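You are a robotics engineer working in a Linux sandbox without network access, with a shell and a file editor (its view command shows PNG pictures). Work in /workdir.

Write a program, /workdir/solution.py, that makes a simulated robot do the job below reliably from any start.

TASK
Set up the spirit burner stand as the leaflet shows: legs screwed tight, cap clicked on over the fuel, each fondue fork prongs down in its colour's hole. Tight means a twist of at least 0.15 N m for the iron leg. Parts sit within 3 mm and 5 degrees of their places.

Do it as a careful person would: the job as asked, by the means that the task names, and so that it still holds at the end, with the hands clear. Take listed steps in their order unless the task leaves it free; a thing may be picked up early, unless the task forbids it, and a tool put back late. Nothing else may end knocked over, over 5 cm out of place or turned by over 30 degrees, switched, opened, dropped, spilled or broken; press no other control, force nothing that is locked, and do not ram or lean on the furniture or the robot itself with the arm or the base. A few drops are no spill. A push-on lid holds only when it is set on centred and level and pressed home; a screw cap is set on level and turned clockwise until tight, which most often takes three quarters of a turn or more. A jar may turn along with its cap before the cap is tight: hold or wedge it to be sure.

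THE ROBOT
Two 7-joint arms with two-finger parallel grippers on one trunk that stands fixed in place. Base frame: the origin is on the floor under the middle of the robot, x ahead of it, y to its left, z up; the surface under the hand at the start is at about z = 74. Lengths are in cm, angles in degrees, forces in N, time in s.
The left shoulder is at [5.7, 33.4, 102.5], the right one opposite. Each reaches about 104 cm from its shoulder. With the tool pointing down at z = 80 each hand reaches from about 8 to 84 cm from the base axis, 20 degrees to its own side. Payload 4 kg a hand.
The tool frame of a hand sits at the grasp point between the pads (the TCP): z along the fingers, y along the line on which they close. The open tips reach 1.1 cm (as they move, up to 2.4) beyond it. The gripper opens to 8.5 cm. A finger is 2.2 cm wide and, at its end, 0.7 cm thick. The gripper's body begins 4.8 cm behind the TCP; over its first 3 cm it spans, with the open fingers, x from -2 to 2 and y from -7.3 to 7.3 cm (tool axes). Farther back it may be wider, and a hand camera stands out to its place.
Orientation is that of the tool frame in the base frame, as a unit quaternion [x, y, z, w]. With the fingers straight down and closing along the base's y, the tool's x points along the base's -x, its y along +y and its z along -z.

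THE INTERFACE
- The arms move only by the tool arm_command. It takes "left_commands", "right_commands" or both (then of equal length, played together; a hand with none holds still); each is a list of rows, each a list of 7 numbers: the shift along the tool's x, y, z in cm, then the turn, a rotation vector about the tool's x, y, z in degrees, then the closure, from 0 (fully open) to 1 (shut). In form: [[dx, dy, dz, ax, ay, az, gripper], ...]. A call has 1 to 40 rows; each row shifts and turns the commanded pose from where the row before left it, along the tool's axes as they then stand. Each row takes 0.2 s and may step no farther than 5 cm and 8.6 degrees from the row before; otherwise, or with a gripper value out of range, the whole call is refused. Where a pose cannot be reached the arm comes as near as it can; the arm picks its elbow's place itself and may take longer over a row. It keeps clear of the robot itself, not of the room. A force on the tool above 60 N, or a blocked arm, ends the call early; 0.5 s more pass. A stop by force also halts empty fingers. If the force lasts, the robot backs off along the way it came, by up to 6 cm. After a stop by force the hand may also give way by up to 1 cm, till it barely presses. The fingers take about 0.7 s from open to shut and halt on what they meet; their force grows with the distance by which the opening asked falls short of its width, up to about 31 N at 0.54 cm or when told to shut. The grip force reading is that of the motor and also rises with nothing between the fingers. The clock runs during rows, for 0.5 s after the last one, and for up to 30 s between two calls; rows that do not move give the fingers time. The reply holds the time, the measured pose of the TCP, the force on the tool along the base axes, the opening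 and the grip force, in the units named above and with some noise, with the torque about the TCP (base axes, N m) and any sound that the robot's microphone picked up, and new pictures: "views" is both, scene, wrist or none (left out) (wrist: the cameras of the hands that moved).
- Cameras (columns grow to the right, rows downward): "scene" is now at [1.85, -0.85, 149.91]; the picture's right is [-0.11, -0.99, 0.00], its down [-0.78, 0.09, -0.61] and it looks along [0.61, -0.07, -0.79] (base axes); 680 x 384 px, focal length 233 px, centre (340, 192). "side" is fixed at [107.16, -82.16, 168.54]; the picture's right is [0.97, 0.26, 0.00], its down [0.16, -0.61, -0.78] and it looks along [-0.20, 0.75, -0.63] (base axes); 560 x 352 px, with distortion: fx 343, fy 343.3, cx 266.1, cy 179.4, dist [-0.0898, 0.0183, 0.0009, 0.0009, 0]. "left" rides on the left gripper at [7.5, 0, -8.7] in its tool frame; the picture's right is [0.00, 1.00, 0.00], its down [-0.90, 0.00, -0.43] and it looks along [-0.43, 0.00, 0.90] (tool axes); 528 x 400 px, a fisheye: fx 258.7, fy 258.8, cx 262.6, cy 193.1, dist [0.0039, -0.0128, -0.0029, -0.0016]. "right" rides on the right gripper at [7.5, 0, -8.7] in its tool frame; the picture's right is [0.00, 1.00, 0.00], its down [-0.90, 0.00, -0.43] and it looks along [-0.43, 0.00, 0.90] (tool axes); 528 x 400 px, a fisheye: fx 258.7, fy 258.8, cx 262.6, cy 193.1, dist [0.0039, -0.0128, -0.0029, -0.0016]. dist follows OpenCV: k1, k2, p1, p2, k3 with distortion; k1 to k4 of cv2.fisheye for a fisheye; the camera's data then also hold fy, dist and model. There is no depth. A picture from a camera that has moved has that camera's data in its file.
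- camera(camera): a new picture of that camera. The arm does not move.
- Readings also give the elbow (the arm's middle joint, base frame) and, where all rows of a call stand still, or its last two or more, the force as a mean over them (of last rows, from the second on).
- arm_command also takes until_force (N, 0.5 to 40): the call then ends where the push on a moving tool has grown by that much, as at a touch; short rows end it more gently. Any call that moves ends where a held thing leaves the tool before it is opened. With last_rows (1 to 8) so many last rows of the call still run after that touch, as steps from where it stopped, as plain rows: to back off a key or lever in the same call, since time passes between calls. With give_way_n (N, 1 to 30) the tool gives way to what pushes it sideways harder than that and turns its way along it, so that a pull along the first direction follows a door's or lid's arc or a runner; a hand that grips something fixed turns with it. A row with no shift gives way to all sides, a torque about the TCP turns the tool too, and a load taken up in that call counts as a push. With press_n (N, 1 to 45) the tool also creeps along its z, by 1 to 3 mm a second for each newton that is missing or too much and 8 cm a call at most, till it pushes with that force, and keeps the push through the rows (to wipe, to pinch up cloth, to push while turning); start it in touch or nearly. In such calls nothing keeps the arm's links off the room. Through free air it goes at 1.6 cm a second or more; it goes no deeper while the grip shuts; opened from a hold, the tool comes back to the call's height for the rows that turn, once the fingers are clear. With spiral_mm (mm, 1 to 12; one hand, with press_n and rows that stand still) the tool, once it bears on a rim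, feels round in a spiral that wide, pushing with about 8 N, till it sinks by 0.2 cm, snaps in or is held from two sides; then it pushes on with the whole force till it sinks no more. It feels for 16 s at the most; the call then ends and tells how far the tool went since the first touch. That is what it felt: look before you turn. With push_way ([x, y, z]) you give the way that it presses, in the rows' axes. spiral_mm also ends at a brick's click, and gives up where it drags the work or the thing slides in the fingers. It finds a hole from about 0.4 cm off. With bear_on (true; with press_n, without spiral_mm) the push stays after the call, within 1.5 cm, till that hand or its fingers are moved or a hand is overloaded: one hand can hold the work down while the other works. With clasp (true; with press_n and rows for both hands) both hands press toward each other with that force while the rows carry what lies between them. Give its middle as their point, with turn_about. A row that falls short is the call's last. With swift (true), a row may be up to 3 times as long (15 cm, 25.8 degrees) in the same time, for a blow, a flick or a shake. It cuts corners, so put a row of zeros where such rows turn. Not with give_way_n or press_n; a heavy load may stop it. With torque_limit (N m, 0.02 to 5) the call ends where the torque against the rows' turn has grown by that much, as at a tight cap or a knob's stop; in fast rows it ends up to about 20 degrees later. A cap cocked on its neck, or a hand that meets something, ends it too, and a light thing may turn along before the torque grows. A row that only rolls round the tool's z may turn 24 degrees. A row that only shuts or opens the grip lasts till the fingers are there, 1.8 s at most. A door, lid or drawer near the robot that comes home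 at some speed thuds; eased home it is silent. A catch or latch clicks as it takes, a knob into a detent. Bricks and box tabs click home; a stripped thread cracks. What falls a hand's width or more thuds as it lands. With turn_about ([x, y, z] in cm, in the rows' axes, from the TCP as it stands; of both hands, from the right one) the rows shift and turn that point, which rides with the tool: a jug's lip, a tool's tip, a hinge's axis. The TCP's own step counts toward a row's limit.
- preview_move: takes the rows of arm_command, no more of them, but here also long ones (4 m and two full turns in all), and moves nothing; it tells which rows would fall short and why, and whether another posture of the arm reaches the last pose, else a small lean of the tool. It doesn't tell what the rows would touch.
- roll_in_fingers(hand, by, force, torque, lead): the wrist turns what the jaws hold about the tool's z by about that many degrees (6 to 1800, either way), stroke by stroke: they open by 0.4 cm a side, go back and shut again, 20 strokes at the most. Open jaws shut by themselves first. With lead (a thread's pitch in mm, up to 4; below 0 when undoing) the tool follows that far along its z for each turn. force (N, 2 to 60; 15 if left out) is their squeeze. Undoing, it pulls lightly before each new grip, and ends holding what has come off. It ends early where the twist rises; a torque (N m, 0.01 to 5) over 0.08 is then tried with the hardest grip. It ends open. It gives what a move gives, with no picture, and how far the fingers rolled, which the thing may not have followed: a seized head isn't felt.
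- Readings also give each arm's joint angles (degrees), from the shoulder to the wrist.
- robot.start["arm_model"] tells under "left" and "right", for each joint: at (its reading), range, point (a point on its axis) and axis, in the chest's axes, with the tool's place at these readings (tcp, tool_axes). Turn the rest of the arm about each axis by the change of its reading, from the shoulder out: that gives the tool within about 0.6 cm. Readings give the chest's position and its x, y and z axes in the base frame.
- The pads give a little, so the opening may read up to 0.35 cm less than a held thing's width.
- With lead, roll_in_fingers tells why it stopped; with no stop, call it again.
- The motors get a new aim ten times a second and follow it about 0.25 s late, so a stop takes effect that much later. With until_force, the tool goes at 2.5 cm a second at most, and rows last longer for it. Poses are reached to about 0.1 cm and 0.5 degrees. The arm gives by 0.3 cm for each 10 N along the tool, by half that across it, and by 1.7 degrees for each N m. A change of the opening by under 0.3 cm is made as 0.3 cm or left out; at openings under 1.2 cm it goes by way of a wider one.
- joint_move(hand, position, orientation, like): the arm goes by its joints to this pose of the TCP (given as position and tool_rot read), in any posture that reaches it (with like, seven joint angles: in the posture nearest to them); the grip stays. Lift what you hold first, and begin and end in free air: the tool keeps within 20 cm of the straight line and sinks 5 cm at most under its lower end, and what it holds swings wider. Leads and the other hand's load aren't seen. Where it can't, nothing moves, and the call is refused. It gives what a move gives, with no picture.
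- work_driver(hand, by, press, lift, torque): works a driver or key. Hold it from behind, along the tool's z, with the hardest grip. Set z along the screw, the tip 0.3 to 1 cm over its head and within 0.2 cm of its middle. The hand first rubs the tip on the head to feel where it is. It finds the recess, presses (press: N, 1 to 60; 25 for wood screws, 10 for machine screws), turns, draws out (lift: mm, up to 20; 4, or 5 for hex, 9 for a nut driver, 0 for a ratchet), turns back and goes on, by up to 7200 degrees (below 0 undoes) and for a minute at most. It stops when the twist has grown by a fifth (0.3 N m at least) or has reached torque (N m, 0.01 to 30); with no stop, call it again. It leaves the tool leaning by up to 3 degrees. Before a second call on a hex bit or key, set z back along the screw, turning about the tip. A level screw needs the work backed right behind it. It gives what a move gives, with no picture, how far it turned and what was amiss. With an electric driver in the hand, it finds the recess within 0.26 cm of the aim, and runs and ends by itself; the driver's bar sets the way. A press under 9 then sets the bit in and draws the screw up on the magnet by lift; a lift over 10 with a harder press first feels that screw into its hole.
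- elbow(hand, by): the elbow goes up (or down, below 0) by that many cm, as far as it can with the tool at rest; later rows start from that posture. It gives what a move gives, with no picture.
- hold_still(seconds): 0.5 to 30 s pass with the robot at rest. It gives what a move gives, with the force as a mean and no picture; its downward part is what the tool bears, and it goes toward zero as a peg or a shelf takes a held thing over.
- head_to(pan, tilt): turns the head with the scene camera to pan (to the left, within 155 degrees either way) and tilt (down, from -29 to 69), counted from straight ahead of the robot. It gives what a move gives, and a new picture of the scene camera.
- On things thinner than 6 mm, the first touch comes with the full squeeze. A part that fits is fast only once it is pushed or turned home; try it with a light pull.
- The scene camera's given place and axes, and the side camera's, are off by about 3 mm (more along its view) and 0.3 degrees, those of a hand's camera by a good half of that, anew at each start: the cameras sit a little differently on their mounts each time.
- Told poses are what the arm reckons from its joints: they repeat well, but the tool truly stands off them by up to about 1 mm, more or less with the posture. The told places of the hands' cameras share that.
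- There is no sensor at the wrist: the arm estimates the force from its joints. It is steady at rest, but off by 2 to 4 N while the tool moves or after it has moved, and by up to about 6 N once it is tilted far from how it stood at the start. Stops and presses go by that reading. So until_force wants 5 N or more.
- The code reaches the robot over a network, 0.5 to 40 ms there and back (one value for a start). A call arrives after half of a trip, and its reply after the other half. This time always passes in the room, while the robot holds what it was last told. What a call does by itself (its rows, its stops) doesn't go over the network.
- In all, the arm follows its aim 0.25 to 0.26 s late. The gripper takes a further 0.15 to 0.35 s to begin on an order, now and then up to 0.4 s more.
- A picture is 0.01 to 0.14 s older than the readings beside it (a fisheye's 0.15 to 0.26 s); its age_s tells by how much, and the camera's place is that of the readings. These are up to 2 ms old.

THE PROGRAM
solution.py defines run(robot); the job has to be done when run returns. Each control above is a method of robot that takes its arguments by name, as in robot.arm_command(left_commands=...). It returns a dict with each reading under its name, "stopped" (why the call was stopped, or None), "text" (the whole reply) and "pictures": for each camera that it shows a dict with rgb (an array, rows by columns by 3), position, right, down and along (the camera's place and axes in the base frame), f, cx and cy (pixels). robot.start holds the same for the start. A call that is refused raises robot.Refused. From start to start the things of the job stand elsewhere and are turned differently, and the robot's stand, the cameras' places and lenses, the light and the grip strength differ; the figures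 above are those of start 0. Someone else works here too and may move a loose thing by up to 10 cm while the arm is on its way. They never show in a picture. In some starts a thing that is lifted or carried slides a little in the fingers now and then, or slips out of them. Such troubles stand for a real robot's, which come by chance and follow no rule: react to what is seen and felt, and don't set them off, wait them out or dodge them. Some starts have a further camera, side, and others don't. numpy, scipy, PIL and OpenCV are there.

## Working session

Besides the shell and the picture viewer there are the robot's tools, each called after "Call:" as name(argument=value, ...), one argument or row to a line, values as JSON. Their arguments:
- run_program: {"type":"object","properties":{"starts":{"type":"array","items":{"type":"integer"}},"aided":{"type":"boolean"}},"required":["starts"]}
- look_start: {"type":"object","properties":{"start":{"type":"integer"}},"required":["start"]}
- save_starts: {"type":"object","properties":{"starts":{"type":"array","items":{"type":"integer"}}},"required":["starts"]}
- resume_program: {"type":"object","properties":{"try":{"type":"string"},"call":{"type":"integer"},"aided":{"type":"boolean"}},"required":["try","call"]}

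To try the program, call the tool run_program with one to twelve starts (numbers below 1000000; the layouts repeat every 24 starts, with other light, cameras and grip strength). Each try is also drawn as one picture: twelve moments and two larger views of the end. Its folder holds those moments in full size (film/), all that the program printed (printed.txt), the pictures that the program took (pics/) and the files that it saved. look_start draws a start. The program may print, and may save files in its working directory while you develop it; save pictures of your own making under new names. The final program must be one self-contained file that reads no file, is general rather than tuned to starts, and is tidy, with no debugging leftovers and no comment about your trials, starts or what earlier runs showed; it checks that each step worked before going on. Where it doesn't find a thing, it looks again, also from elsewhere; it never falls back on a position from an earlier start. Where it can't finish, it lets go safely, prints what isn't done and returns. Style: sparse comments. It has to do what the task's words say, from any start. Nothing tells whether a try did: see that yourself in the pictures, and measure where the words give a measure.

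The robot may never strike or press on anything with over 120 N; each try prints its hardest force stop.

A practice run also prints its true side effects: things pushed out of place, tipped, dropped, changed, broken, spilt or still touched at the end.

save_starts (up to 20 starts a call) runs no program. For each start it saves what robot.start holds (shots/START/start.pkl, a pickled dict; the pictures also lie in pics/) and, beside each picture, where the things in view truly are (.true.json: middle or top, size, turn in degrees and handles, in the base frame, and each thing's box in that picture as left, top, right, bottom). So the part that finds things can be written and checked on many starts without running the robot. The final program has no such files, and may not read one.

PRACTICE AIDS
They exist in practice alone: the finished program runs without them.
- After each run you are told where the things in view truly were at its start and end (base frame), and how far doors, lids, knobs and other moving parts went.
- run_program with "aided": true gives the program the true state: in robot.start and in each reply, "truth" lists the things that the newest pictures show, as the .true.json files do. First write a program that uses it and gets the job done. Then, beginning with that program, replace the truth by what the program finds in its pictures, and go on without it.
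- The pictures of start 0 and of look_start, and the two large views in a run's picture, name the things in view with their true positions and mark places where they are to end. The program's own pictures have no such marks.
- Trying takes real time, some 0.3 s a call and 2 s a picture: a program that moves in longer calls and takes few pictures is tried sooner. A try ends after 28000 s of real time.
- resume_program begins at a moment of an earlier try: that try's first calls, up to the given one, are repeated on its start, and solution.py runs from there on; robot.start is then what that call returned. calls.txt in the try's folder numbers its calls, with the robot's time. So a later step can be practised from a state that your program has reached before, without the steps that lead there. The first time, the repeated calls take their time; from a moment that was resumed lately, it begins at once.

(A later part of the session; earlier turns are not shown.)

```bash
cd /workdir && ls src && wc -l src/*.py && cat mk.sh && ls runs 2>/dev/null | tail -5; ls | head -150
```

```text
a_base.py
b_arm.py
c_view.py
c_wpaint.py
d_solid.py
e_parts.py
f_plan.py
g_arm.py
h_sight.py
i_choice.py
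j_finder.py
k_handler.py
l_job.py
z_run.py
   111 src/a_base.py
    65 src/b_arm.py
   223 src/c_view.py
   127 src/c_wpaint.py
   108 src/d_solid.py
   522 src/e_parts.py
   225 src/f_plan.py
   158 src/g_arm.py
   249 src/h_sight.py
   221 src/i_choice.py
    94 src/j_finder.py
   140 src/k_handler.py
   278 src/l_job.py
     4 src/z_run.py
  2525 total
#!/bin/bash
# mk.sh [steps] [run call done]: with run, the world is rebuilt as logged before that call
cd /workdir; cat src/[a-y]_*.py > solution.py; echo -e "\n\nSTEPS = ${1:-12}" >> solution.py
if [ -n "$2" ]; then python - $2 $3 $4 >> solution.py <<'PY'
from vw import *
r=[r for r in records(sys.argv[1]) if r['n']<=int(sys.argv[2])][-1]
m=json.loads(json.dumps(start(0)['arm_model'],default=lambda a:np.asarray(a).tolist()))
print('RESUME =',dict(world={k:(v[0].tolist(),v[1].tolist()) for k,v in r['world'].items()},done=int(sys.argv[3]),model=m))
PY
else echo "RESUME = None" >> solution.py; fi
cat dev_log.py >> solution.py; python -c "import ast;ast.parse(open('solution.py').read())"
051_start163
051_start164
051_start165
051_start166
051_start167
base.py
cal0.py
dev_data.py
dev_log.py
dry.py
e1.py
ed.py
exp1.py
exp_common.py
geo.py
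gripS.pkl
heads.py
leaf.pkl
lib.py
looks.pkl
lp.py
mk.sh
mkup.sh
mont.py
pics
reg.py
routes.pkl
runs
sb.py
sb2.py
shots
solution.py
src
start0
sv.py
t1.py
t10.py
t11.py
t12.py
t13.py
t14.py
t15.py
t16.py
t17.py
t18.py
t19.py
t2.py
t20.py
t21.py
t22.py
t23.py
t24.py
t25.py
t26.py
t27.py
t28.py
t29.py
t3.py
t30.py
t31.py
t32.py
t33.py
t34.py
t35.py
t36.py
t37.py
t38.py
t39.py
t4.py
t40.py
t41.py
t42.py
t43.py
t44.py
t45.py
t46.py
t47.py
t48.py
t49.py
t5.py
t50.py
t51.py
t52.py
t53.py
t54.py
t55.py
t56.py
t57.py
t57.sh
t58.py
t59.py
t6.py
t60.py
t61.py
t62.py
t63.py
t64.py
t65.py
t66.py
t67.py
t7.py
t70.py
t71.py
t72.py
t73.py
t74.py
t75.py
t76.py
t77.py
t78.py
t8.py
t80.py
t81.py
t82.py
t83.py
t84.py
t9.py
tr.py
tune.py
v
vw.py
x_flip.py
x_leaf.py
x_upset.py
```

```bash
cd /workdir && cat src/l_job.py src/z_run.py
```

```text
class Step:
    """A part and its place on the anchor.

    It is lowered from rise, can first meet something at entry and is in when under leeway, all above that place.
    """

    def __init__(self, part, anchor, place, rise, entry, leeway, finish=None):
        self.part, self.anchor, self.place, self.finish = part, anchor, place, finish
        self.rise, self.entry, self.leeway = rise, entry, leeway
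        self.finished = False

    @property
    def pose(self):
        return self.anchor.pose @ self.place

    def goal(self):
        poses = self.part.places(self.pose)
        # Seen along their row, the forks hide each other.
        hidden = [isinstance(self.part, Fork) and abs(wrap(pose.yaw - self.anchor.pose.yaw - 90, 180)) < 20 for pose in poses]
        return Goal(poses, self.rise, isinstance(self.part, Leg), 2.0 * np.array(hidden))

    def is_met(self, extra_height=0.0):
        """Whether the part, as last seen, is in its place."""
        part, off = self.part, self.pose.inverse() @ self.part.pose
        return (norm(off.p[:2]) < part.tolerance and -part.tolerance - 0.1 < off.p[2] < part.tolerance + extra_height
                and between(off.z, UP) < 10 and abs(wrap(off.yaw, part.symmetry)) < 4.5)


class Job:
    def __init__(self, robot):
        self.link, self.world = Link(robot), World()
        self.arms = left, right = [Arm(hand, self.link, self.world) for hand in HANDS]
        left.other, right.other = right, left
        self.sight, self.chooser = Sight(self.world, self.arms), Chooser(self.world, self.arms)
        self.finder = Finder(self.link, self.world, self.arms, self.sight, self.chooser)
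        self.handler = Handler(self.world, self.sight, self.chooser)
        world, board = self.world, self.world.board
        self.steps = [Step(world.cup, board, flat(2 * UP), 9, 0.7, 0.4),
                      Step(world.tin, world.cup, flat(0.4 * UP), 9, 2.0, 1.1),
                      Step(world.cap, world.cup, flat(1.4 * UP), 9, 1.8, 0.4, self.click),
                      *(Step(leg, board, flat(stud), 5.5, 0.8, 0.66, self.screw) for leg, stud in zip(world.legs, Board.studs)),
                      Step(world.ring, board, flat(10.5 * UP), 4.5, 0.9, 0.45),
                      Step(world.pot, world.ring, flat(0.82 * UP), 4.5, 0.8, 0.4),
                      *(Step(fork, board, flat(Board.holes[fork.colour] - 5 * UP), 8, 5, 2.0, self.prop) for fork in world.forks)]

    def run(self):
        tasks = [("look over the table", self.begin),
                 *((f"fit the {step.part.name}", lambda step=step: self.fit(step)) for step in self.steps),
                 ("check the stand", self.review)]
        for number, (name, task) in enumerate(tasks):
            if not self.insist(task):
                print("Not done:", "; ".join(name for name, _ in tasks[number:]))
                break
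        self.insist(self.stand_clear)

    def insist(self, task, attempts=8):
        for _ in range(attempts):
            try:
                task()
                return True
            except Exception as trouble:
                print(f"{self.link.readings['clock']:.0f} s: {trouble}")
                self.recover()
        return False

    def recover(self):
        for arm in self.arms:
            try:
                if arm.load and not arm.load.fast:
                    self.handler.put_aside(arm)
                elif not arm.is_parked:
                    arm.release(min(arm.opening + 1.5, 8.5))
                    arm.line(arm.pose.back(5), 1.5, until_force=12)
            except Exception as trouble:
                print(trouble)

    def stand_clear(self):
        for arm in self.arms:
            arm.park()

    def begin(self):
        for arm in self.arms:
            if not arm.is_parked:
                arm.line(Pose(at_height(arm.pose.p, 107), arm.pose.R))
                arm.look()
        view = self.finder.head_view()
        for arm in self.arms:
            arm.look()
        self.sight.find_table(view)
        self.finder.find_leaflet()

    def fetch_board(self):
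        """Slides the board nearer if a hand could not turn a leg on every stud."""
        world, chooser = self.world, self.chooser
        for _ in range(8):
            self.finder.find(world.board)
            if chooser.stretch(world.board.pose) < 72.2 or all(leg.home for leg in world.legs):
                return
            shift, in_the_way = chooser.board_shift()
            if not in_the_way:
                self.handler.drag(chooser.drag(shift))
                continue
            part = in_the_way[0]
            plan = chooser.staging(part, part.laid, False, keep_out=chooser.board_sweep(shift))
            if not plan:
                raise Failed(f"the {part.name} cannot be moved out of the board's way")
            self.handler.move(part, plan)
        raise Failed("the board does not come within reach")

    def way_to(self, step):
        """A transfer that takes the part to its place, after moving it to where that can be done."""
        part, chooser = step.part, self.chooser
        for _ in range(7):
            self.finder.find(part)
            goal, is_fork = step.goal(), isinstance(part, Fork)
            lies = not is_fork and part.pose.z[2] < 0.7
            plan = None if lies else chooser.transfer(part, goal, True)
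            if plan:
                return plan
            plan = chooser.staging(part, part.laid if is_fork else part.stood, lies, goal)
            plan = plan or lies and chooser.staging(part, part.laid, False)
            if plan:
                self.handler.move(part, plan)
            elif not self.make_room(part, step.pose.p):
                break
        part.sure = False
        raise Failed(f"no way is found to bring the {part.name} to its place")

    def make_room(self, part, place):
        """Moves away the loose part that is nearest to this one or to its place; tells whether it could."""
        def gap(points):
            return np.minimum(norm((points - part.centre)[..., :2]), norm((points - place)[..., :2])).min(-1) - 13

        loose = [other for other in self.world.known([part]) if isinstance(other, Part) and other.home is None]
        for other in sorted(loose, key=lambda other: gap(other.pose @ other.skin)):
            plan = gap(other.pose @ other.skin) < 0 and self.chooser.staging(other, other.laid, False, keep_out=gap)
            if plan:
                self.handler.move(other, plan)
                return True
        return False

    def fit(self, step):
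        part, world, handler = step.part, self.world, self.handler
        self.finder.refresh()
        self.fetch_board()
        if part is world.pot:
            step.place = flat(step.place.p, world.board.pose.yaw + 230 - world.ring.pose.yaw)
        part.hints += [step.pose] * step.finished
        self.finder.find(part)
        if (step.finished or not step.finish) and step.is_met():
            return self.fasten(step)
        step.finished, on_stud = False, isinstance(part, Leg) and step.is_met(step.leeway)
        plan = self.way_to(step)
        arm, step.place = plan.arm, step.anchor.pose.inverse() @ plan.goal
        if on_stud:
            handler.take(part, plan)
        else:
            handler.pick(part, plan)
            self.check_hold(arm.load)
            arm.travel(plan.above_goal, plan.way)
            self.link.sounds.clear()
            self.insert(arm, step)
        if step.finish:
            step.finish(arm)
        step.finished = True
        handler.let_go(arm)
        self.verify(step, arm.look())

    def check_hold(self, load):
        if isinstance(load.part, Leg) and load.slide > 1.1:
            raise Failed(f"the {load.part.name} has slid too far to be screwed in")

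    def insert(self, arm, step):
        part, handler = step.part, self.handler
        for beyond in (0, 0, 0.2, -0.2):
            self.aim(arm, step)
            height = handler.lower(arm, step.pose + beyond * unit(np.cross(arm.pose.R[:, 1], UP)), step.entry)
            if -0.5 < height < step.leeway:
                return
            if 0 < height < step.entry + 0.5 and not isinstance(part, Fork):
                on_stud = handler.feel(arm) and isinstance(part, Leg)
                if part.pose.p[2] - step.pose.p[2] < step.leeway + 0.25 * on_stud:
                    return
            arm.line(arm.pose + (step.pose.p[2] + step.rise - part.pose.p[2]) * UP)
        raise Failed(f"the {part.name} does not go into its place")

    def aim(self, arm, step):
        """Measures the held part and its place, from above it and again from close over it."""
        world, part, anchor, views = self.world, step.part, step.anchor, []
        for height in (None, step.entry + 1.0):
            if height is not None:
                self.handler.bring_to(arm, step.pose + height * UP)
            view = arm.look()
            self.handler.check_load(arm, view)
            self.check_hold(arm.load)
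            for solid in part.solids:
                view.hide(part.pose @ solid.skin())
            views.append(view)
            if not self.follow_board(views, [part]):
                world.board.sure = False
                if not self.sight.locate(world.board, view):
                    raise Failed("the board is not where it was")
                views = [view]
            if anchor is not world.board:
                fit = self.sight.fit(anchor, views, world.board.pose @ anchor.home, [0.06, 0.06, 0, 0, 0, 0], (2.5, 2), skip=[part])
                anchor.pose = fit.pose if fit.score > 0.5 else anchor.pose

    def follow_board(self, views, skip=()):
        """Corrects the board's pose, which should not have changed much; false if it is plainly not there."""
        board = self.world.board
        fit = self.sight.fit(board, views, board.pose, [0.3, 0.3, 0, 0, 0, 1], (10, *NARROW), skip=skip)
        if fit.score > 0.5:
            self.world.put(board, fit.pose)
        return fit.score > 0.5 or fit.count < 40

    def fasten(self, step):
        """From now on the part goes along with the board."""
        part = step.part
        part.pose = part.pose if isinstance(part, (Pot, Fork)) else step.pose
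        part.home = self.world.board.pose.inverse() @ part.pose

    def verify(self, step, view=None):
        """Checks by sight that the part has stayed in its place; returns the view that shows it."""
        part, used = step.part, []
        for _ in range(4):
            part.pose, part.home = step.pose, None
            if view is None:
                arm, joints = self.chooser.viewpoint(part, used)
                if arm is None:
                    break
                view = self.finder.view_from(arm, joints)
            if self.follow_board([view]):
                part.pose = step.pose
                if self.sight.locate(part, view, 0) and step.is_met():
                    self.fasten(step)
                    return view
            used.append(view.pose.p)
            view = None
        part.sure = self.world.board.sure = False
        raise Failed(f"the {part.name} is not seen in its place")

    def review(self):
        """Looks again at the parts that stand loose, and refits any that has left its place."""
        view = None
        for step in self.steps:
            if step.part.home is None:
                view = self.fit(step)
            elif isinstance(step.part, (Pot, Fork)):
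                view = self.verify(step, view)

    def click(self, arm):
        for force in (32, 42):
            if "snap" not in " ".join(self.link.sounds):
                arm.rows(np.zeros((8, 6)), press_n=force)
        if "snap" not in " ".join(self.link.sounds):
            raise Failed("the cap does not click")
        arm.line(arm.pose + 0.05 * UP)

    def screw(self, arm):
        """Turns the leg till it is tight; between bouts the fingers go back to the middle of its collar."""
        arm.load.fast, height = True, self.world.board.pose.p[2] + Board.studs[0, 2] + Leg.collar + 1.5
        for bout in range(5):
            text = arm.call("roll_in_fingers", hand=arm.hand, by=1800, force=25, torque=0.22, lead=0.8)["text"]
            slip = re.search(r"at about ([\d.]+) N m", text)
            if "rose to the torque" in text or bout > 1 and slip and float(slip[1]) > 0.165:
                return
            if abs(arm.pose.p[2] - height) > 0.4:
                arm.grip(Leg.width + 0.8)
                arm.line(Pose(at_height(arm.pose.p, height), arm.pose.R), 0.5, until_force=9)
        raise Failed("the leg does not get tight")

    def prop(self, arm):
        """Brings the fork's points to the side of the hole on which it leans, so that it stays upright."""
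        fork = arm.load.part.pose
        for aside, up in ((0, 0.4), (0.75, 0.4), (0.75, 0.05)):
            self.handler.bring_to(arm, fork @ Pose([aside, 0, up]))


def run(robot):
    Job(robot).run()
```

```bash
cd /workdir && cat src/a_base.py src/b_arm.py src/c_view.py
```

```text
"""Sets up the spirit burner stand: cup, fuel, cap, legs, pot ring, caquelon, forks."""
import copy
import itertools
import re

import cv2
import numpy as np
from scipy import ndimage
from scipy.sparse.csgraph import dijkstra
from scipy.spatial.transform import Rotation

X, Y, UP = np.eye(3)
DOWN = np.diag([-1.0, 1.0, -1.0])
HANDS = ("left", "right")
TABLE = 74.0


def vec(*values):
    return np.array(values, float)


def norm(v):
    return np.linalg.norm(v, axis=-1)


def unit(v):
    v = np.asarray(v, float)
    return v / np.maximum(norm(v), 1e-9)[..., None]


def turn(axis, degrees):
    return Rotation.from_rotvec(unit(axis) * np.radians(degrees)).as_matrix()


def heading(degrees):
    a = np.radians(degrees)
    return np.stack([np.cos(a), np.sin(a), 0 * a], -1)


def bearing(v):
    return np.degrees(np.arctan2(v[1], v[0]))


def wrap(degrees, period=360.0):
    return (degrees + period / 2) % period - period / 2


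def between(a, b):
    return np.degrees(np.arccos(np.clip(unit(a) @ unit(b), -1, 1)))


def at_height(p, z):
    return vec(p[0], p[1], z)


def align(a, b):
    """The shortest turn that takes direction a to direction b."""
    axis = np.cross(a, b)
    return turn(axis if norm(axis) > 1e-9 else np.cross(a, [0.6, 0.8, 0.01]), between(a, b))


class Pose:
    def __init__(self, p, R=np.eye(3)):
        self.p, self.R = np.array(p, float), np.array(R, float)

    def __matmul__(self, other):
        if isinstance(other, Pose):
            return Pose(self.p + self.R @ other.p, self.R @ other.R)
        return self.p + np.asarray(other, float) @ self.R.T

    def __add__(self, shift):
        return Pose(self.p + shift, self.R)

    def inverse(self):
        return Pose(-self.R.T @ self.p, self.R.T)

    def back(self, distance):
        return self + -distance * self.z

    def about(self, point, R):
        return Pose(point + R @ (self.p - point), R @ self.R)

    def twist_to(self, other):
        return Rotation.from_matrix(self.R.T @ other.R).as_rotvec(degrees=True)

    def toward(self, other, part):
        R = Rotation.from_rotvec(self.twist_to(other) * part, degrees=True).as_matrix()
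        return Pose(self.p + (other.p - self.p) * part, self.R @ R)

    @property
    def z(self):
        return self.R[:, 2]

    @property
    def yaw(self):
        return bearing(self.R[:, 0])


def flat(p, yaw=0.0):
    return Pose(p, turn(UP, yaw))


def tool_axes(yaw, tilt=0.0):
    """Fingers down, the camera looking toward yaw; tilt swings the fingers that way too."""
    return turn(UP, yaw) @ turn(Y, -tilt) @ DOWN


class Failed(Exception):
    pass


class Kinematics:
    """The arm's chain, reckoned from its straight posture."""

    def __init__(self, model, chest):
        self.low, self.high = np.array(model["range"], float).T
        self.axes = unit(model["axis"]) @ chest.R.T
        self.points = chest @ model["point"]
        self.tcp = chest @ model["tcp"]
        self.tool = Rotation.from_matrix(chest.R @ np.array(model["tool_axes"]).T).as_matrix()
        points, axes, tcp, tool = self.forward(-np.array([model["at"]], float))
        self.points, self.axes, self.tcp, self.tool = points[0], axes[0], tcp[0], tool[0]
        self.wrist_in_tool = self.tool.T @ (self.points[5] - self.tcp)
        a, b = self.axes[4], self.axes[5]
        self.wrist_frame = np.array([unit(np.cross(b, a)), unit(np.cross(a, np.cross(b, a))), a]).T

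    def chain(self, q):
        R = np.broadcast_to(np.eye(3), (len(q), 3, 3))
        t = np.zeros((len(q), 3))
        points, axes = [], []
        for j in range(q.shape[1]):
            points.append(t + R @ self.points[j])
            axes.append(R @ self.axes[j])
            R = R @ Rotation.from_rotvec(np.radians(q[:, j, None]) * self.axes[j]).as_matrix()
            t = points[-1] - R @ self.points[j]
        return np.stack(points, 1), np.stack(axes, 1), t, R

    def forward(self, q):
        points, axes, t, R = self.chain(q)
        return points, axes, t + R @ self.tcp, R @ self.tool

    def inverse(self, p, R, swivel, flip):
        """Joint angles for many poses at a given third joint and wrist side, and which exist."""
        wrist = p + R @ self.wrist_in_tool
        d = wrist - self.points[1]
        upper, fore = norm(self.points[3] - self.points[1]), norm(self.points[5] - self.points[3])
        span = np.clip(norm(d), 20, upper + fore - 0.2)
        bend = np.arccos((span ** 2 - upper ** 2 - fore ** 2) / (2 * upper * fore))
        q = np.zeros((len(p), 4))
        q[:, 2], q[:, 3] = swivel, np.degrees(bend)
        _, _, t, F = self.chain(q)
        w = t + F @ self.points[5] - self.points[1]
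        lean = np.arccos(np.clip(d[:, 2] / np.hypot(w[:, 0], w[:, 2]), -1, 1))
        q[:, 1] = np.degrees(lean - np.arctan2(w[:, 0], w[:, 2]))
        out = np.arctan2(w[:, 1], np.hypot(w[:, 0], w[:, 2]) * np.sin(lean))
        q[:, 0] = np.degrees(np.arctan2(d[:, 1], d[:, 0]) - out) * np.sign(self.axes[0, 2])
        free = [0, 1, 3]
        for _ in range(5):
            points, axes, t, F = self.chain(q)
            w = t + F @ self.points[5]
            miss = wrist - w
            J = np.cross(axes[:, free], w[:, None] - points[:, free])
            step = np.linalg.solve(J @ J.transpose(0, 2, 1) + 0.5 * np.eye(3), J @ miss[..., None])
            q[:, free] += np.clip(np.degrees(step[..., 0]), -10, 10)
        M = self.wrist_frame.T @ F.transpose(0, 2, 1) @ R @ self.tool.T @ self.wrist_frame
        side = np.where(flip, -1.0, 1.0)
        rest = np.degrees([np.arctan2(side * M[:, 1, 2], side * M[:, 0, 2]),
                           side * np.arccos(np.clip(M[:, 2, 2], -1, 1)),
                           np.arctan2(side * M[:, 2, 1], -side * M[:, 2, 0])]).T
        q = wrap(np.c_[q, rest])
        return q, norm(miss) < 0.3

    def margin(self, q):
        return np.minimum(q - self.low, self.high - q)


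MOUNT = Pose([7.505, 0, -8.74], np.array([[0, 1, 0], [-0.9028, 0, -0.43], [-0.43, 0, 0.9028]]).T)
MOUNT.R = Rotation.from_matrix(MOUNT.R).as_matrix()


def finger_tip(opening):
    """How far the finger tips reach beyond the TCP."""
    return np.interp(opening, [0, 1.7, 3.4, 5.1, 6.8, 8.5], [2.42, 2.42, 2.3, 2.06, 1.67, 1.1])


def box_edges(low, high, count=7):
    grid = np.array(list(itertools.product(np.linspace(0, 1, count), repeat=3)))
    grid = grid[((grid == 0) | (grid == 1)).sum(1) >= 2]
    return np.array(low) + grid * (np.array(high) - np.array(low))


class View:
    """One picture with its camera's geometry; a hand's view knows the tool's pose too."""

    def __init__(self, picture, mount=MOUNT, opening=None):
        self.rgb = np.asarray(picture["rgb"], np.float32)[..., :3]
        axes = np.array([picture["right"], picture["down"], picture["along"]], float).T
        self.pose = Pose(picture["position"], Rotation.from_matrix(axes).as_matrix())
        self.focal = vec(picture["f"], picture.get("fy", picture["f"]))
        self.centre = vec(picture["cx"], picture["cy"])
        self.lens = picture["dist"] if picture.get("model") == "fisheye" else None
        self.free = np.zeros(self.rgb.shape[:2], np.uint8)
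        self.free[2:-2, 2:-2] = 1
        self.tool = None
        if self.lens is not None:
            rows, columns = np.indices(self.free.shape)
            self.free[np.hypot(columns - self.centre[0], rows - self.centre[1]) > 262] = 0
            self.tool = self.pose @ MOUNT.inverse()
            self.pose = self.tool @ mount
            if opening is not None:
                self.hide_gripper(opening)

    def bent(self, angle):
        return angle * np.polyval([*self.lens[::-1], 1], angle * angle)

    def project(self, points):
        local = (np.asarray(points, float) - self.pose.p) @ self.pose.R
        if self.lens is None:
            return self.centre + self.focal * local[..., :2] / np.maximum(local[..., 2:], 1e-3)
        off = norm(local[..., :2]) + 1e-12
        angle = np.minimum(np.arctan2(off, local[..., 2]), 1.6)
        return self.centre + self.focal * local[..., :2] * (self.bent(angle) / off)[..., None]

    def rays(self, pixels):
        off = (np.asarray(pixels, float) - self.centre) / self.focal
        if self.lens is None:
            return unit(np.concatenate([off, np.ones_like(off[..., :1])], -1)) @ self.pose.R.T
        angle = radius = norm(off)[..., None] + 1e-9
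        for _ in range(8):
            angle = angle * radius / self.bent(angle)
        return np.concatenate([off / radius * np.sin(angle), np.cos(angle)], -1) @ self.pose.R.T

    def on_level(self, pixels, z):
        rays = self.rays(pixels)
        return self.pose.p + rays * (z - self.pose.p[2]) / np.minimum(rays[..., 2:], -1e-3)

    def sample(self, image, pixels):
        grid = np.clip(pixels, -9, 9999).astype(np.float32)
        shape, count = grid.shape[:-1], grid.size // 2
        grid = np.resize(grid, (count // 256 + 1, 256, 2))
        values = cv2.remap(image, grid, None, cv2.INTER_LINEAR).reshape(-1, *image.shape[2:])
        return values[:count].reshape(shape + image.shape[2:])

    def sees(self, pixels):
        return self.sample(self.free, pixels) > 0

    def contrast(self, edges, shifts):
        """How much the colours differ across each edge, from 0 to 1, for each of the shifts."""
        pixels = [self.project(edges[:, :3] + side * edges[:, 6:9] + shifts[:, None]) for side in (-0.16, 0.16)]
        inside, outside = (self.sample(self.rgb, side) for side in pixels)
        step = np.tanh(8 * norm(inside - outside) / ((inside + outside).mean(-1) + 50))
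        return np.where(self.sees(pixels[0]) & self.sees(pixels[1]), step, 0.3)

    def hide(self, points, border=3):
        hull = cv2.convexHull(np.round(self.project(points)).astype(np.int32).clip(-3000, 3000))
        cv2.fillConvexPoly(self.free, hull, 0)
        cv2.polylines(self.free, [hull], True, 0, 2 * border + 1)

    def hide_gripper(self, opening):
        half, tip = opening / 2, finger_tip(opening)
        root = box_edges([-1.95, 0.6, -8], [1.95, 2.0, -7.5])
        knuckle = box_edges([-1.95, half + 0.3, tip - 5.2], [1.95, half + 1.4, tip - 4.1])
        link = box_edges([-1.4, half + 1, tip - 5.6], [1.4, half + 3.2, tip - 4.2])
        parts = (box_edges([-1.1, half, tip - 3.8], [1.1, half + 0.8, tip]),
                 box_edges([-0.7, half + 0.5, tip - 4.5], [0.8, half + 1.5, tip - 0.9]),
                 np.r_[root, knuckle], np.r_[root + [0, 4.5, 0], link], np.r_[root, link],
                 box_edges([-1.7, 0, -8], [1.7, 2.6, -4.8]))
        for part, side in itertools.product(parts, (1, -1)):
            self.hide(self.tool @ (part * [1, side, 1]))


BRIGHT = vec(1, 1, 1) / 3
DARK = -BRIGHT


def edge(points, tangent, outward, tone):
    """Edge samples, one row each; a tone, or any of up to three, weighs the colours so that the inside is higher."""
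    return np.hstack(np.broadcast_arrays(np.asarray(points, float), tangent, outward, *np.resize(tone, (3, 3))))


def moved(edges, pose):
    return np.c_[pose @ edges[:, :3], edges[:, 3:6] @ pose.R.T, edges[:, 6:9] @ pose.R.T, edges[:, 9:]]


def segment(a, b, outward, tone, spacing=0.4):
    a, b = np.array(a, float), np.array(b, float)
    parts = np.linspace(0, 1, max(2, int(norm(b - a) / spacing) + 1))[:, None]
    return edge(a + parts * (b - a), unit(b - a), outward, tone)


def circle(radius, z, tone, centre=(0, 0), count=72, inward=False):
    out = heading(np.arange(count) * 360 / count)
    return edge(vec(*centre, z) + radius * out, np.cross(UP, out), -out if inward else out, tone)


def facing(edges, eye):
    """The cosine between each edge's outward way and the way to the eye."""
    return (unit(eye - edges[:, :3]) * edges[:, 6:9]).sum(1)


def wall(top, depth, eye):
    """The outline of a wall below its top edge: its foot where it faces the eye."""
    edges = top.copy()
    edges[facing(top, eye) > 0, 2] -= depth
    return edges


def wire(a, b, width, eye, spacing=0.3):
    """A thin shiny line, lighter or darker than what is behind it; it has no tone."""
    return segment(a, b, width * unit(np.cross(np.subtract(b, a), eye - np.array(a))), (0, 0, 0), spacing)


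def edge_profiles(view, edges, pose, reach):
    """How sharply the tone falls outward across each edge, within reach pixels of it."""
    points = pose @ edges[:, :3]
    pixels = view.project(points)
    along = unit(view.project(points + 0.01 * edges[:, 3:6] @ pose.R.T) - pixels)
    normal = along[:, ::-1] * [1, -1]
    out = 100 * (normal * (view.project(points + 0.01 * edges[:, 6:9] @ pose.R.T) - pixels)).sum(1)
    normal *= np.where(out < 0, -1, 1)[:, None]
    steps = np.arange(-reach - 3, reach + 3.1, 0.5)
    track = pixels[:, None] + steps[:, None] * normal[:, None]

    def across(track, along):
        return sum(view.sample(view.rgb, track + k * along[:, None]) for k in (-1, 0, 1)) / 3

    colours = across(track, along)
    tones = colours @ edges[:, 9:18].reshape(-1, 3, 3).transpose(0, 2, 1)
    fall = -5 * ndimage.gaussian_filter1d(tones, 1.6, axis=1, order=1, mode="nearest").min(2)
    thin = np.flatnonzero(~edges[:, 9:12].any(1))
    if len(thin):
        aside = (np.maximum(np.abs(out[thin]), 1.6)[:, None] * normal[thin])[:, None]
        left, right = (across(track[thin] + k * aside, along[thin]) for k in (1, -1))
        odd = np.minimum(norm(colours[thin] - left), norm(colours[thin] - right)) - norm(left - right) / 2
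        width = np.clip(np.median(np.abs(out[thin])) * 0.6, 1, 5)
        fall[thin] = ndimage.gaussian_filter1d(np.maximum(odd, 0), width, axis=1, mode="nearest")
    level = ndimage.uniform_filter1d(colours.mean(2), 11, axis=1)
    fall = fall / (level + 25) * view.sees(track)
    return pixels, normal, steps[6:-6], fall[:, 6:-6], view.sees(pixels)


def nudged(pose, x, frame):
    """The pose shifted (cm) and turned (degrees) along the axes of a frame and about its origin."""
    return pose.about(frame.p, Rotation.from_rotvec(frame.R @ x[3:6], degrees=True).as_matrix()) + frame.R @ x[:3]


class Fit:
    """Moves a model until its edges lie on those in the views.

    Slack is the spread allowed in the frame, fringe that of the pixels by which all edges show too far out.
    """

    def __init__(self, views, outline, pose, slack, reaches, frame, in_sight=None, fringe=0.2):
        spread = np.maximum(np.r_[slack, fringe], 1e-5)
        x = np.zeros(7)
        self.pose, self.shift, self.spread = pose, x[:6], spread[:6]
        for reach in reaches:
            rows = [self.measure(view, outline, pose, x, frame, reach, in_sight) for view in views]
            J, miss, weight, self.edges = (np.concatenate(part) for part in zip(*rows))
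            self.count = len(miss)
            if self.count < 12:
                self.score = 0.0
                return
            step = np.zeros(7)
            for scale in np.geomspace(max(reach / 2, 0.6), max(reach / 6, 0.45), 7):
                w = weight / (1 + ((miss - J @ step) / scale) ** 2) ** 2
                H = J.T @ (J * w[:, None]) + np.diag(spread ** -2.0)
                step = np.linalg.solve(H, J.T @ (w * miss) - x / spread ** 2)
            x = x + step
            self.found = (np.abs(miss - J @ step) < 1.0) & (weight > 0.15)
            self.pose, self.score = nudged(pose, x, frame), self.found.mean()
            self.shift, self.spread = x[:6], np.sqrt(np.diag(np.linalg.inv(H)))[:6]

    @property
    def matched(self):
        return self.score * self.count

    @property
    def merit(self):
        """The edges found less those missed."""
        return 2 * self.matched - self.count

    @staticmethod
    def measure(view, outline, start, x, frame, reach, in_sight):
        pose = nudged(start, x, frame)
        edges = outline(pose.inverse() @ view.pose.p)
        pixels, normal, steps, fall, seen = edge_profiles(view, edges, pose, reach)
        if in_sight is not None:
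            seen &= in_sight(pose @ edges[:, :3], view.pose.p)
        peaks = np.where((fall[:, 1:-1] >= fall[:, :-2]) & (fall[:, 1:-1] > fall[:, 2:]), fall[:, 1:-1], 0)
        best = 1 + np.argmax(peaks / (1 + (steps[1:-1] / reach) ** 2), 1)
        row = np.arange(len(edges))
        a, b, c = fall[row, best - 1], fall[row, best], fall[row, best + 1]
        miss = steps[best] + np.clip(0.25 * (a - c) / np.minimum(a - 2 * b + c, -1e-9), -0.3, 0.3) - x[6]
        strength = np.maximum(peaks[row, best - 1], 0)
        J = [((view.project(nudged(start, x + 0.01 * d, frame) @ edges[:, :3]) - pixels) * normal).sum(1) * 100
             for d in np.eye(7)[:6]]
        weight = strength ** 2 / (strength ** 2 + 0.1 ** 2)
        return np.c_[np.array(J).T, np.ones(len(edges))][seen], miss[seen], weight[seen], edges[seen]
```

```bash
cd /workdir && cat src/c_wpaint.py src/d_solid.py; cat dev_log.py
```

```text
# Ranges of log(red / green), log(blue / green) and log brightness, all relative to the table top.
PAINTS = {
    "wood": ((-0.07, 0.07), (-0.07, 0.05), (-0.5, 0.3)),
    "ground": ((-0.08, 0.2), (-0.2, 0.06), (-0.65, 0.3)),
    "cork": ((0.07, 0.22), (-0.11, 0.05), (-0.9, -0.28)),
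    "pine": ((-0.03, 0.09), (-0.24, -0.12), (-0.5, 0.15)),
    "copper": ((0.28, 1.3), (-0.9, -0.08), (-2.4, -0.2)),
    "gel": ((-1.2, -0.35), (0.18, 0.48), (-0.7, 0.3)),
    "grey": ((-0.22, -0.04), (0.1, 0.3), (-0.75, 0.4)),
    "steel": ((-0.6, -0.04), (0.08, 0.4), (-1.6, 0.9)),
    "card": ((-0.2, 0.1), (-0.06, 0.22), (-1.2, 0.5)),
    "iron": ((-0.25, 0.2), (-0.3, 0.35), (-3.5, -0.85)),
    "hole": ((-0.3, 0.3), (-0.3, 0.35), (-3.5, -0.6)),
    "brass": ((-0.06, 0.3), (-1.3, -0.27), (-1.4, 0.15)),
    "orange": ((0.2, 0.6), (-0.8, -0.18), (-0.9, 0.15)),
    "cream": ((-0.14, -0.03), (-0.03, 0.1), (-0.5, 0.35)),
    "red": ((0.38, 1.2), (-0.12, 0.2), (-1.3, 0.0)),
    "yellow": ((-0.15, 0.15), (-1.4, -0.35), (-0.8, 0.25)),
    "green": ((-0.9, -0.28), (-0.6, -0.12), (-1.3, 0.05)),
    "blue": ((-0.55, -0.15), (0.4, 0.85), (-1.2, 0.05)),
}


def patch(paint, points, normals=(0, 0, 0)):
    """Points of one paint; with normals they count only where they face the eye."""
    points = np.array(points, float).reshape(-1, 3)
    return paint, points, np.broadcast_to(np.array(normals, float), points.shape)


def rim(points, inward, depth=2):
    """Pairs of points astride the edge of some card, which differs from what lies beside it."""
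    return patch("rim", np.r_[points + depth * inward, points - 2 * inward])


def around(radius, z, count=12, centre=(0, 0)):
    return vec(*centre, z) + radius * heading(np.arange(count) * 360 / count)


def lattice(xs, ys, zs):
    return np.stack(np.meshgrid(xs, ys, zs), -1).reshape(-1, 3).astype(float)


class Painted:
    """A view as maps of how well each pixel matches each paint."""

    def __init__(self, view, table_colour):
        self.view, self.maps = view, {}
        logs = np.log((view.rgb + 10) / (table_colour + 10)).astype(np.float32)
        self.shades = (logs[..., 0] - logs[..., 1], logs[..., 2] - logs[..., 1], logs.mean(2))

    def map(self, paint):
        if paint not in self.maps:
            off = sum((np.maximum(np.maximum(low - shade, shade - high), 0) / soft) ** 2
                      for shade, (low, high), soft in zip(self.shades, PAINTS[paint], (0.06, 0.06, 0.2)))
            self.maps[paint] = np.exp(-off).astype(np.float32)
        return self.maps[paint]

    def shown(self, paint, pixels):
        if paint != "rim":
            return self.view.sample(self.map(paint), pixels)
        if paint not in self.maps:
            red, blue, light = self.shades
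            unprinted = cv2.morphologyEx(np.dstack([light, self.map("card")]), cv2.MORPH_CLOSE, np.ones((5, 5)))
            self.maps[paint] = cv2.blur(np.dstack([cv2.medianBlur(blue - red, 5), unprinted]), (2, 2))
        inside, outside = np.split(self.view.sample(self.maps[paint], pixels), 2, 1)
        step = (inside - outside)[..., 0] / 0.14 + np.abs(inside - outside)[..., 1] / 0.4
        return np.tile(np.clip(step, 0, 1) * inside[..., 2], 2)

    def match(self, patches, stance, spots):
        """How well the patches agree with the picture at each spot: rows of x, y and yaw."""
        R = Rotation.from_rotvec(spots[:, 2:] * UP, degrees=True).as_matrix() @ stance.R
        p = np.c_[spots[:, :2], 0 * spots[:, 0]] + stance.p[2] * UP
        p += Rotation.from_rotvec(spots[:, 2:] * UP, degrees=True).apply(stance.p * [1, 1, 0])
        return self.agreement(patches, p, R)

    def agreement(self, patches, p, R):
        doubt = np.zeros(len(p))
        for paint, points, normals in patches:
            points = p[:, None] + points @ R.transpose(0, 2, 1)
            faces = ((self.view.pose.p - points) * (normals @ R.transpose(0, 2, 1))).sum(-1) >= 0
            pixels = self.view.project(points)
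            seen = faces & self.view.sees(pixels)
            hits = (self.shown(paint, pixels) * seen).sum(1)
            doubt += (faces.sum(1) + 0.1) / (hits + 0.35 * (faces & ~seen).sum(1) + 0.01)
        return len(patches) / doubt

    def near(self, look, pose):
        """The best match within 2 cm of a pose."""
        point = (pose @ look.stance.inverse() @ look.pivot) * [1, 1, 0]
        steps = np.linspace(-2, 2, 11)
        return self.match(look.keys + look.patches, pose + -point, point + lattice(steps, steps, [-8, -4, 0, 4, 8])).max()

    def search(self, look, low, high, count=1):
        """The best matches within the corners low and high, as pairs of a score and a pose."""
        stance = Pose(-look.pivot * [1, 1, 0]) @ look.stance
        step = max(look.step, np.sqrt(np.prod(high - low) / 30000))
        spots = lattice(np.arange(low[0], high[0], step), np.arange(low[1], high[1], step), [0])
        if look.keys:
            score = self.match(look.keys, stance, spots)
            spots = spots[[i for i in np.argsort(-score)[:500] if score[i] > 0.35]]
        if not len(spots):
            return []
        yaws = np.arange(0, look.period, look.turn)
        spots = (spots[:, None] + yaws[:, None] * UP).reshape(-1, 3)
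        patches, found = look.keys + look.patches, []
        score = self.match(patches, stance, spots)
        for _ in range(count + 2):
            best = spots[np.argmax(score)]
            score[norm(spots[:, :2] - best[:2]) < 2.5 * max(1, look.step)] = 0
            for scale in (0.4, 0.2):
                near = np.arange(-3, 4) * scale
                trials = best + lattice(near * step, near * step, near * look.turn * (len(yaws) > 1))
                fine = self.match(patches, stance, trials)
                best = np.average(trials, 0, np.exp((fine - fine.max()) * 80))
            found.append((fine.max(), flat([*best[:2], 0], best[2]) @ stance))
        return sorted(found, key=lambda pair: -pair[0])


class Look:
    """How a thing is painted in one stance; the keys look the same at any yaw about the pivot."""

    def __init__(self, keys, patches=(), stance=flat([0, 0, TABLE]), pivot=(0, 0, 0), period=360, turn=10, step=0.6):
        self.keys, self.patches, self.stance = list(keys), list(patches), stance
        self.pivot = stance @ pivot
        self.period, self.turn, self.step = period if patches else turn, turn, step


class Solid:
    """A box, or an upright drum, in the frame of its thing."""

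    def __init__(self, low, high, drum=False, bevel=0.0, R=np.eye(3)):
        low, high = np.array(low, float), np.array(high, float)
        self.frame = Pose(R @ (low + high) / 2, R)
        self.half, self.drum, self.bevel = (high - low) / 2, drum, bevel

    def distance(self, pose, points):
        q = np.abs((pose @ self.frame).inverse() @ points)
        if self.drum:
            q = np.stack([np.hypot(q[..., 0], q[..., 1]), q[..., 2]], -1) - self.half[1:]
        else:
            q = q - self.half
        return norm(np.maximum(q, 0)) + np.minimum(q.max(-1), 0)

    def crossing(self, pose, points, eye):
        """Whether the line from the eye meets it before, and behind, each point."""
        local = (pose @ self.frame).inverse()
        a = local @ points
        d = unit(local @ eye - a) + 1e-9
        ends = np.sort([(-self.half - a) / d, (self.half - a) / d], 0)
        if self.drum:
            A, B = (d[:, :2] ** 2).sum(1), (a * d)[:, :2].sum(1)
            root = np.sqrt(np.maximum(B * B - A * ((a[:, :2] ** 2).sum(1) - self.half[0] ** 2), 0))
            ends[:, :, :2] = np.array([(-B - root) / A, (-B + root) / A])[..., None]
        enter, leave = ends[0].max(1), ends[1].min(1)
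        met = leave > enter + 0.02
        return met & (leave > 0.15), met & (enter < -0.15)

    def skin(self):
        """Points on its edges, 2 cm apart at the most."""
        steps = [np.linspace(-h, h, int(h) + 2) for h in self.half]
        if self.drum:
            ring = self.half[0] * heading(np.linspace(0, 360, int(3 * self.half[0]) + 4, endpoint=False))
            return self.frame @ np.concatenate([ring + z * UP for z in steps[2]])
        grid = np.array(list(itertools.product(*steps)))
        return self.frame @ grid[np.isclose(np.abs(grid), self.half).sum(1) >= 2]

    def outline(self, eye, tone, spacing=0.3):
        eye, core = self.frame.inverse() @ eye, self.half - self.bevel
        corners, lines = [], []
        if self.drum:
            out = heading(np.linspace(0, 360, int(2 * np.pi * core[0] / spacing) + 8, endpoint=False))
            corners = [(out * core[0] + end * core[2], np.cross(UP, out), out, end) for end in (UP, -UP)]
            if norm(eye[:2]) > self.half[0]:
                spread = np.degrees(np.arccos(self.half[0] / norm(eye[:2])))
                for side in heading(bearing(eye) + vec(spread, -spread)):
                    middle, rise = side * self.half[0], UP * max(core[2] - 0.15, 0)
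                    lines.append(segment(middle - rise, middle + rise + 1e-3 * UP, side, tone, spacing))
        else:
            for axis, s, t in itertools.product(range(3), (1, -1), (1, -1)):
                along, a, b = np.roll(np.eye(3), -axis, 0) * [[1], [s], [t]]
                steps = np.linspace(-1, 1, int(2 * core[axis] / spacing) + 3)[1:-1, None]
                corners.append(((a + b + steps * along) * core, along, a, b))
        for points, along, a, b in corners:
            to_a, to_b = (((eye - points) * n).sum(1, keepdims=True) for n in (a, b))
            out = unit(np.abs(to_b) * a + np.abs(to_a) * b)
            lines.append(edge(points + self.bevel * out, along, out, tone)[(to_a * to_b < 0)[:, 0]])
        return moved(np.concatenate(lines), self.frame)


def drum(radius, bottom, top, centre=(0, 0), bevel=0.0):
    x, y = centre
    return Solid([x - radius, y - radius, bottom], [x + radius, y + radius, top], True, bevel)


HERE = Pose([0, 0, 0])


def unhidden(edges, eye, solids):
    for solid in solids:
        edges = edges[~solid.crossing(HERE, edges[:, :3], eye)[0]]
    return edges


class Lathe:
    """A turned shape: rows of radius and height from the foot upward."""

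    def __init__(self, *profile):
        self.profile = np.array([(0, profile[0][1]), *profile, (0, profile[-1][1])], float)

    def first_met(self, points, ways):
        """The height at which each ray first runs into the shape, or -1."""
        track = points[:, None] + np.linspace(0.12, 10, 100)[:, None] * ways[:, None]
        radii = np.interp(track[..., 2], self.profile[:, 1], self.profile[:, 0], 0, 0)
        inside = norm(track[..., :2]) < radii - 0.02
        return np.where(inside.any(1), track[np.arange(len(track)), inside.argmax(1), 2], -1)

    def outline(self, eye, tone, spacing=0.2):
        """Its visible outline, and the height of what lies behind each edge."""
        lines, slopes = [], unit(np.diff(self.profile, axis=0))
        for (r, z), (next_r, next_z), (dr, dz) in zip(self.profile, self.profile[1:], slopes):
            cosine = (r + dr / dz * (eye[2] - z)) / norm(eye[:2]) if dz > 0 else 1
            for side in heading(bearing(eye) + np.degrees(np.arccos(cosine)) * vec(1, -1)) if abs(cosine) < 1 else ():
                lines.append(segment(side * r + z * UP, side * next_r + next_z * UP, side * dz - dr * UP, tone, spacing)[1:-1])
        for (r, z), below, above in zip(self.profile[1:], slopes, slopes[1:]):
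            rim = circle(r, z, tone, count=int(2 * np.pi * r / spacing) + 8)
            a, b = (rim[:, 6:9] * dz - dr * UP for dr, dz in (below, above))
            to_a, to_b = (((eye - rim[:, :3]) * n).sum(1, keepdims=True) for n in (a, b))
            rim[:, 6:9] = unit(np.abs(to_b) * a + np.abs(to_a) * b)
            lines.append(rim[(to_a * to_b < 0)[:, 0] & (below[0] * above[1] > below[1] * above[0])])
        edges = np.concatenate(lines)
        ways = unit(eye - edges[:, :3])
        seen = self.first_met(edges[:, :3], ways) < 0
        return edges[seen], self.first_met(edges[seen, :3], -ways[seen])


import pickle, sys, time, traceback
np.set_printoptions(precision=2, suppress=True, linewidth=200)
LOG = open("log.txt", "w", buffering=1)
STATE = {}
def log(*a):
    print(f"[{STATE['link'].readings['clock']:.0f}s c{STATE.get('n', 0)}]", *a, file=LOG)
def wrap_method(cls, name, after=None, before=None):
    old = getattr(cls, name)
    def new(self, *a, **k):
        if before: before(self, *a, **k)
        r = old(self, *a, **k)
        if after: after(self, r, *a, **k)
        return r
    setattr(cls, name, new)
def _call(self, r, control, **k):
    STATE["n"] = STATE.get("n", 0) + 1
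    if control == "camera": STATE["pic"] = STATE["n"]
    if r.get("heard"): log("  heard", r["heard"], control)
    if r["stopped"] and "until_force" not in k: log("  stopped", control, r["stopped"])
    if "spiral_mm" in k: log("  spiral", [l for l in r["text"].split("\n") if "touch" in l or "sank" in l or "stopped" in l])
    if control == "camera" and "truth" in r: STATE["truth"] = r["truth"]
    if r["stopped"] and "left the tool" in r["stopped"]: STATE["watch"] = [a.load.part.name for a in STATE["job"].arms if a.load]
    if STATE.get("watch") and k.get("camera") == "scene" and "truth" in r:
        log("  LANDED", [(t["name"], t["centre"], t["tilt"]) for t in r["truth"] if STATE["watch"][0].split()[0 if "fork" in STATE["watch"][0] or "leg" in STATE["watch"][0] else -1] in t["name"]]); STATE["watch"] = None
    if control == "roll_in_fingers":
        log("  roll", r[k["hand"] + "_position"], [l for l in r["text"].split("\n") if not l.startswith(("left", "right", "chest", "head p", "clock", "truth"))][:6])
wrap_method(Link, "call", _call)
_swing = Arm.swing
def swing(self, q):
    try: return _swing(self, q)
    except Failed as e:
        log("  SWING", e, self.joints, q, self.pose.p, self.planner.pose(q).p); raise
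Arm.swing = swing
def _fit(self, f, thing, views, pose, slack, reaches, frame=None, skip=()):
    if frame is not None and slack[3] != 3 or skip:
        log("    fit", thing.name, "hand" if frame is not None else "aim", f"{f.score:.2f}/{f.count}", f.shift, "sd", f.spread)
        keep(thing, views[-1], f, "fit")
wrap_method(Sight, "fit", _fit)
KEEP = open("views.pkl", "wb")
def keep(thing, v, f, kind):
    pickle.dump(dict(n=STATE["pic"], name=thing.name, kind=kind, cam=(v.pose.p, v.pose.R), tool=(v.tool.p, v.tool.R), pose=(f.pose.p, f.pose.R),
                     edges=f.edges[:, :3].astype(np.float32), found=getattr(f, "found", None), score=f.score, truth=STATE.get("truth"), free=cv2.imencode(".png", v.free)[1],
                     png=cv2.imencode(".png", v.rgb.astype(np.uint8))[1] if STATE.get("kept") != STATE["pic"] else None,
                     lens=(v.focal, v.centre, v.lens), world={t.name: (t.pose.p, t.pose.R) for t in STATE["job"].world.known()}), KEEP)
    STATE["kept"] = STATE["pic"]; KEEP.flush()
for _n in ("leaning", "nearby"): wrap_method(Sight, _n, lambda s, r, *a: setattr(s, "last", r))
def _loc0(self, thing, view, reach=13): STATE["was"] = thing.pose
def _loc(self, ok, thing, view, reach=13):
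    f = self.last
    log("  locate", thing.name, ok, f"{f.score:.2f}/{f.count}", "at", f.pose @ thing.pivot, "by", f.pose @ thing.pivot - STATE["was"] @ thing.pivot, f"{norm(STATE['was'].twist_to(f.pose)):.1f}deg")
    keep(thing, view, f, "locate")
wrap_method(Sight, "locate", _loc, _loc0)
wrap_method(Sight, "survey", lambda s, r, v, *a, **k: log("survey unsure:", [(t.name, (t.pose @ t.pivot)[:2].round().tolist()) for t in s.world.things if not t.sure and t.pose is not None and isinstance(t, (Part, Board))], "missing:", [t.name for t in s.world.things if t.pose is None]))
wrap_method(Sight, "leaflet_in", lambda s, r, v: log("leaflet", round(r[0], 2), r[1].p[:2], round(r[1].yaw)))
wrap_method(Handler, "grasp", lambda s, r, part, plan: log("  grasped", plan.arm.opening), lambda s, part, plan: log("grasp", part.name, plan.arm.hand, f"cost {plan.cost:.1f} tilt {between((part.pose @ plan.grip).z, -UP):.0f}", "to", plan.goal.p))
wrap_method(Handler, "lower", lambda s, r, arm, pose, entry: log(f"  LOWERED {arm.load.part.name} {r:.2f}", "off", (arm.load.part.pose.p - pose.p)[:2], "F", arm.read("force")))
wrap_method(Job, "fasten", lambda s, r, step: log("DONE", step.part.name, step.part.home.p, f"{step.part.home.yaw:.1f} lean {between(step.part.home.z, UP):.1f}"))
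def _print(*a):
    log("!!", *a); _p(*a)
    e = sys.exc_info()[1]
    if e is not None and not isinstance(e, Failed): log(traceback.format_exc()); _p("BUG", traceback.format_exc()[-500:])
_p, print_ = print, _print
def run(robot):
    if RESUME: robot.start.setdefault("arm_model", RESUME["model"])
    job = STATE["job"] = Job(robot); STATE["link"] = job.link
    job.steps = job.steps[:STEPS]
    globals()["print"] = lambda *a, **k: _p(*a, **k) if k else _print(*a)
    t = time.process_time()
    if RESUME:
        for th in job.world.things:
            if th.name in RESUME["world"]: th.pose, th.sure = Pose(*map(np.array, RESUME["world"][th.name])), True
        done = RESUME["done"]
        for st in job.steps[:done]: st.part.home = job.world.board.pose.inverse() @ st.part.pose
        job.steps = job.steps[done:]
        STATE["n"] = 0; job.link.readings["arm_model"] = RESUME["model"]
    try: job.run()
    except Exception: print(traceback.format_exc()[-1200:])
    _p(f"end {job.link.readings['clock']:.0f} s, cpu {time.process_time() - t:.0f} s, calls {STATE['n']}")
```

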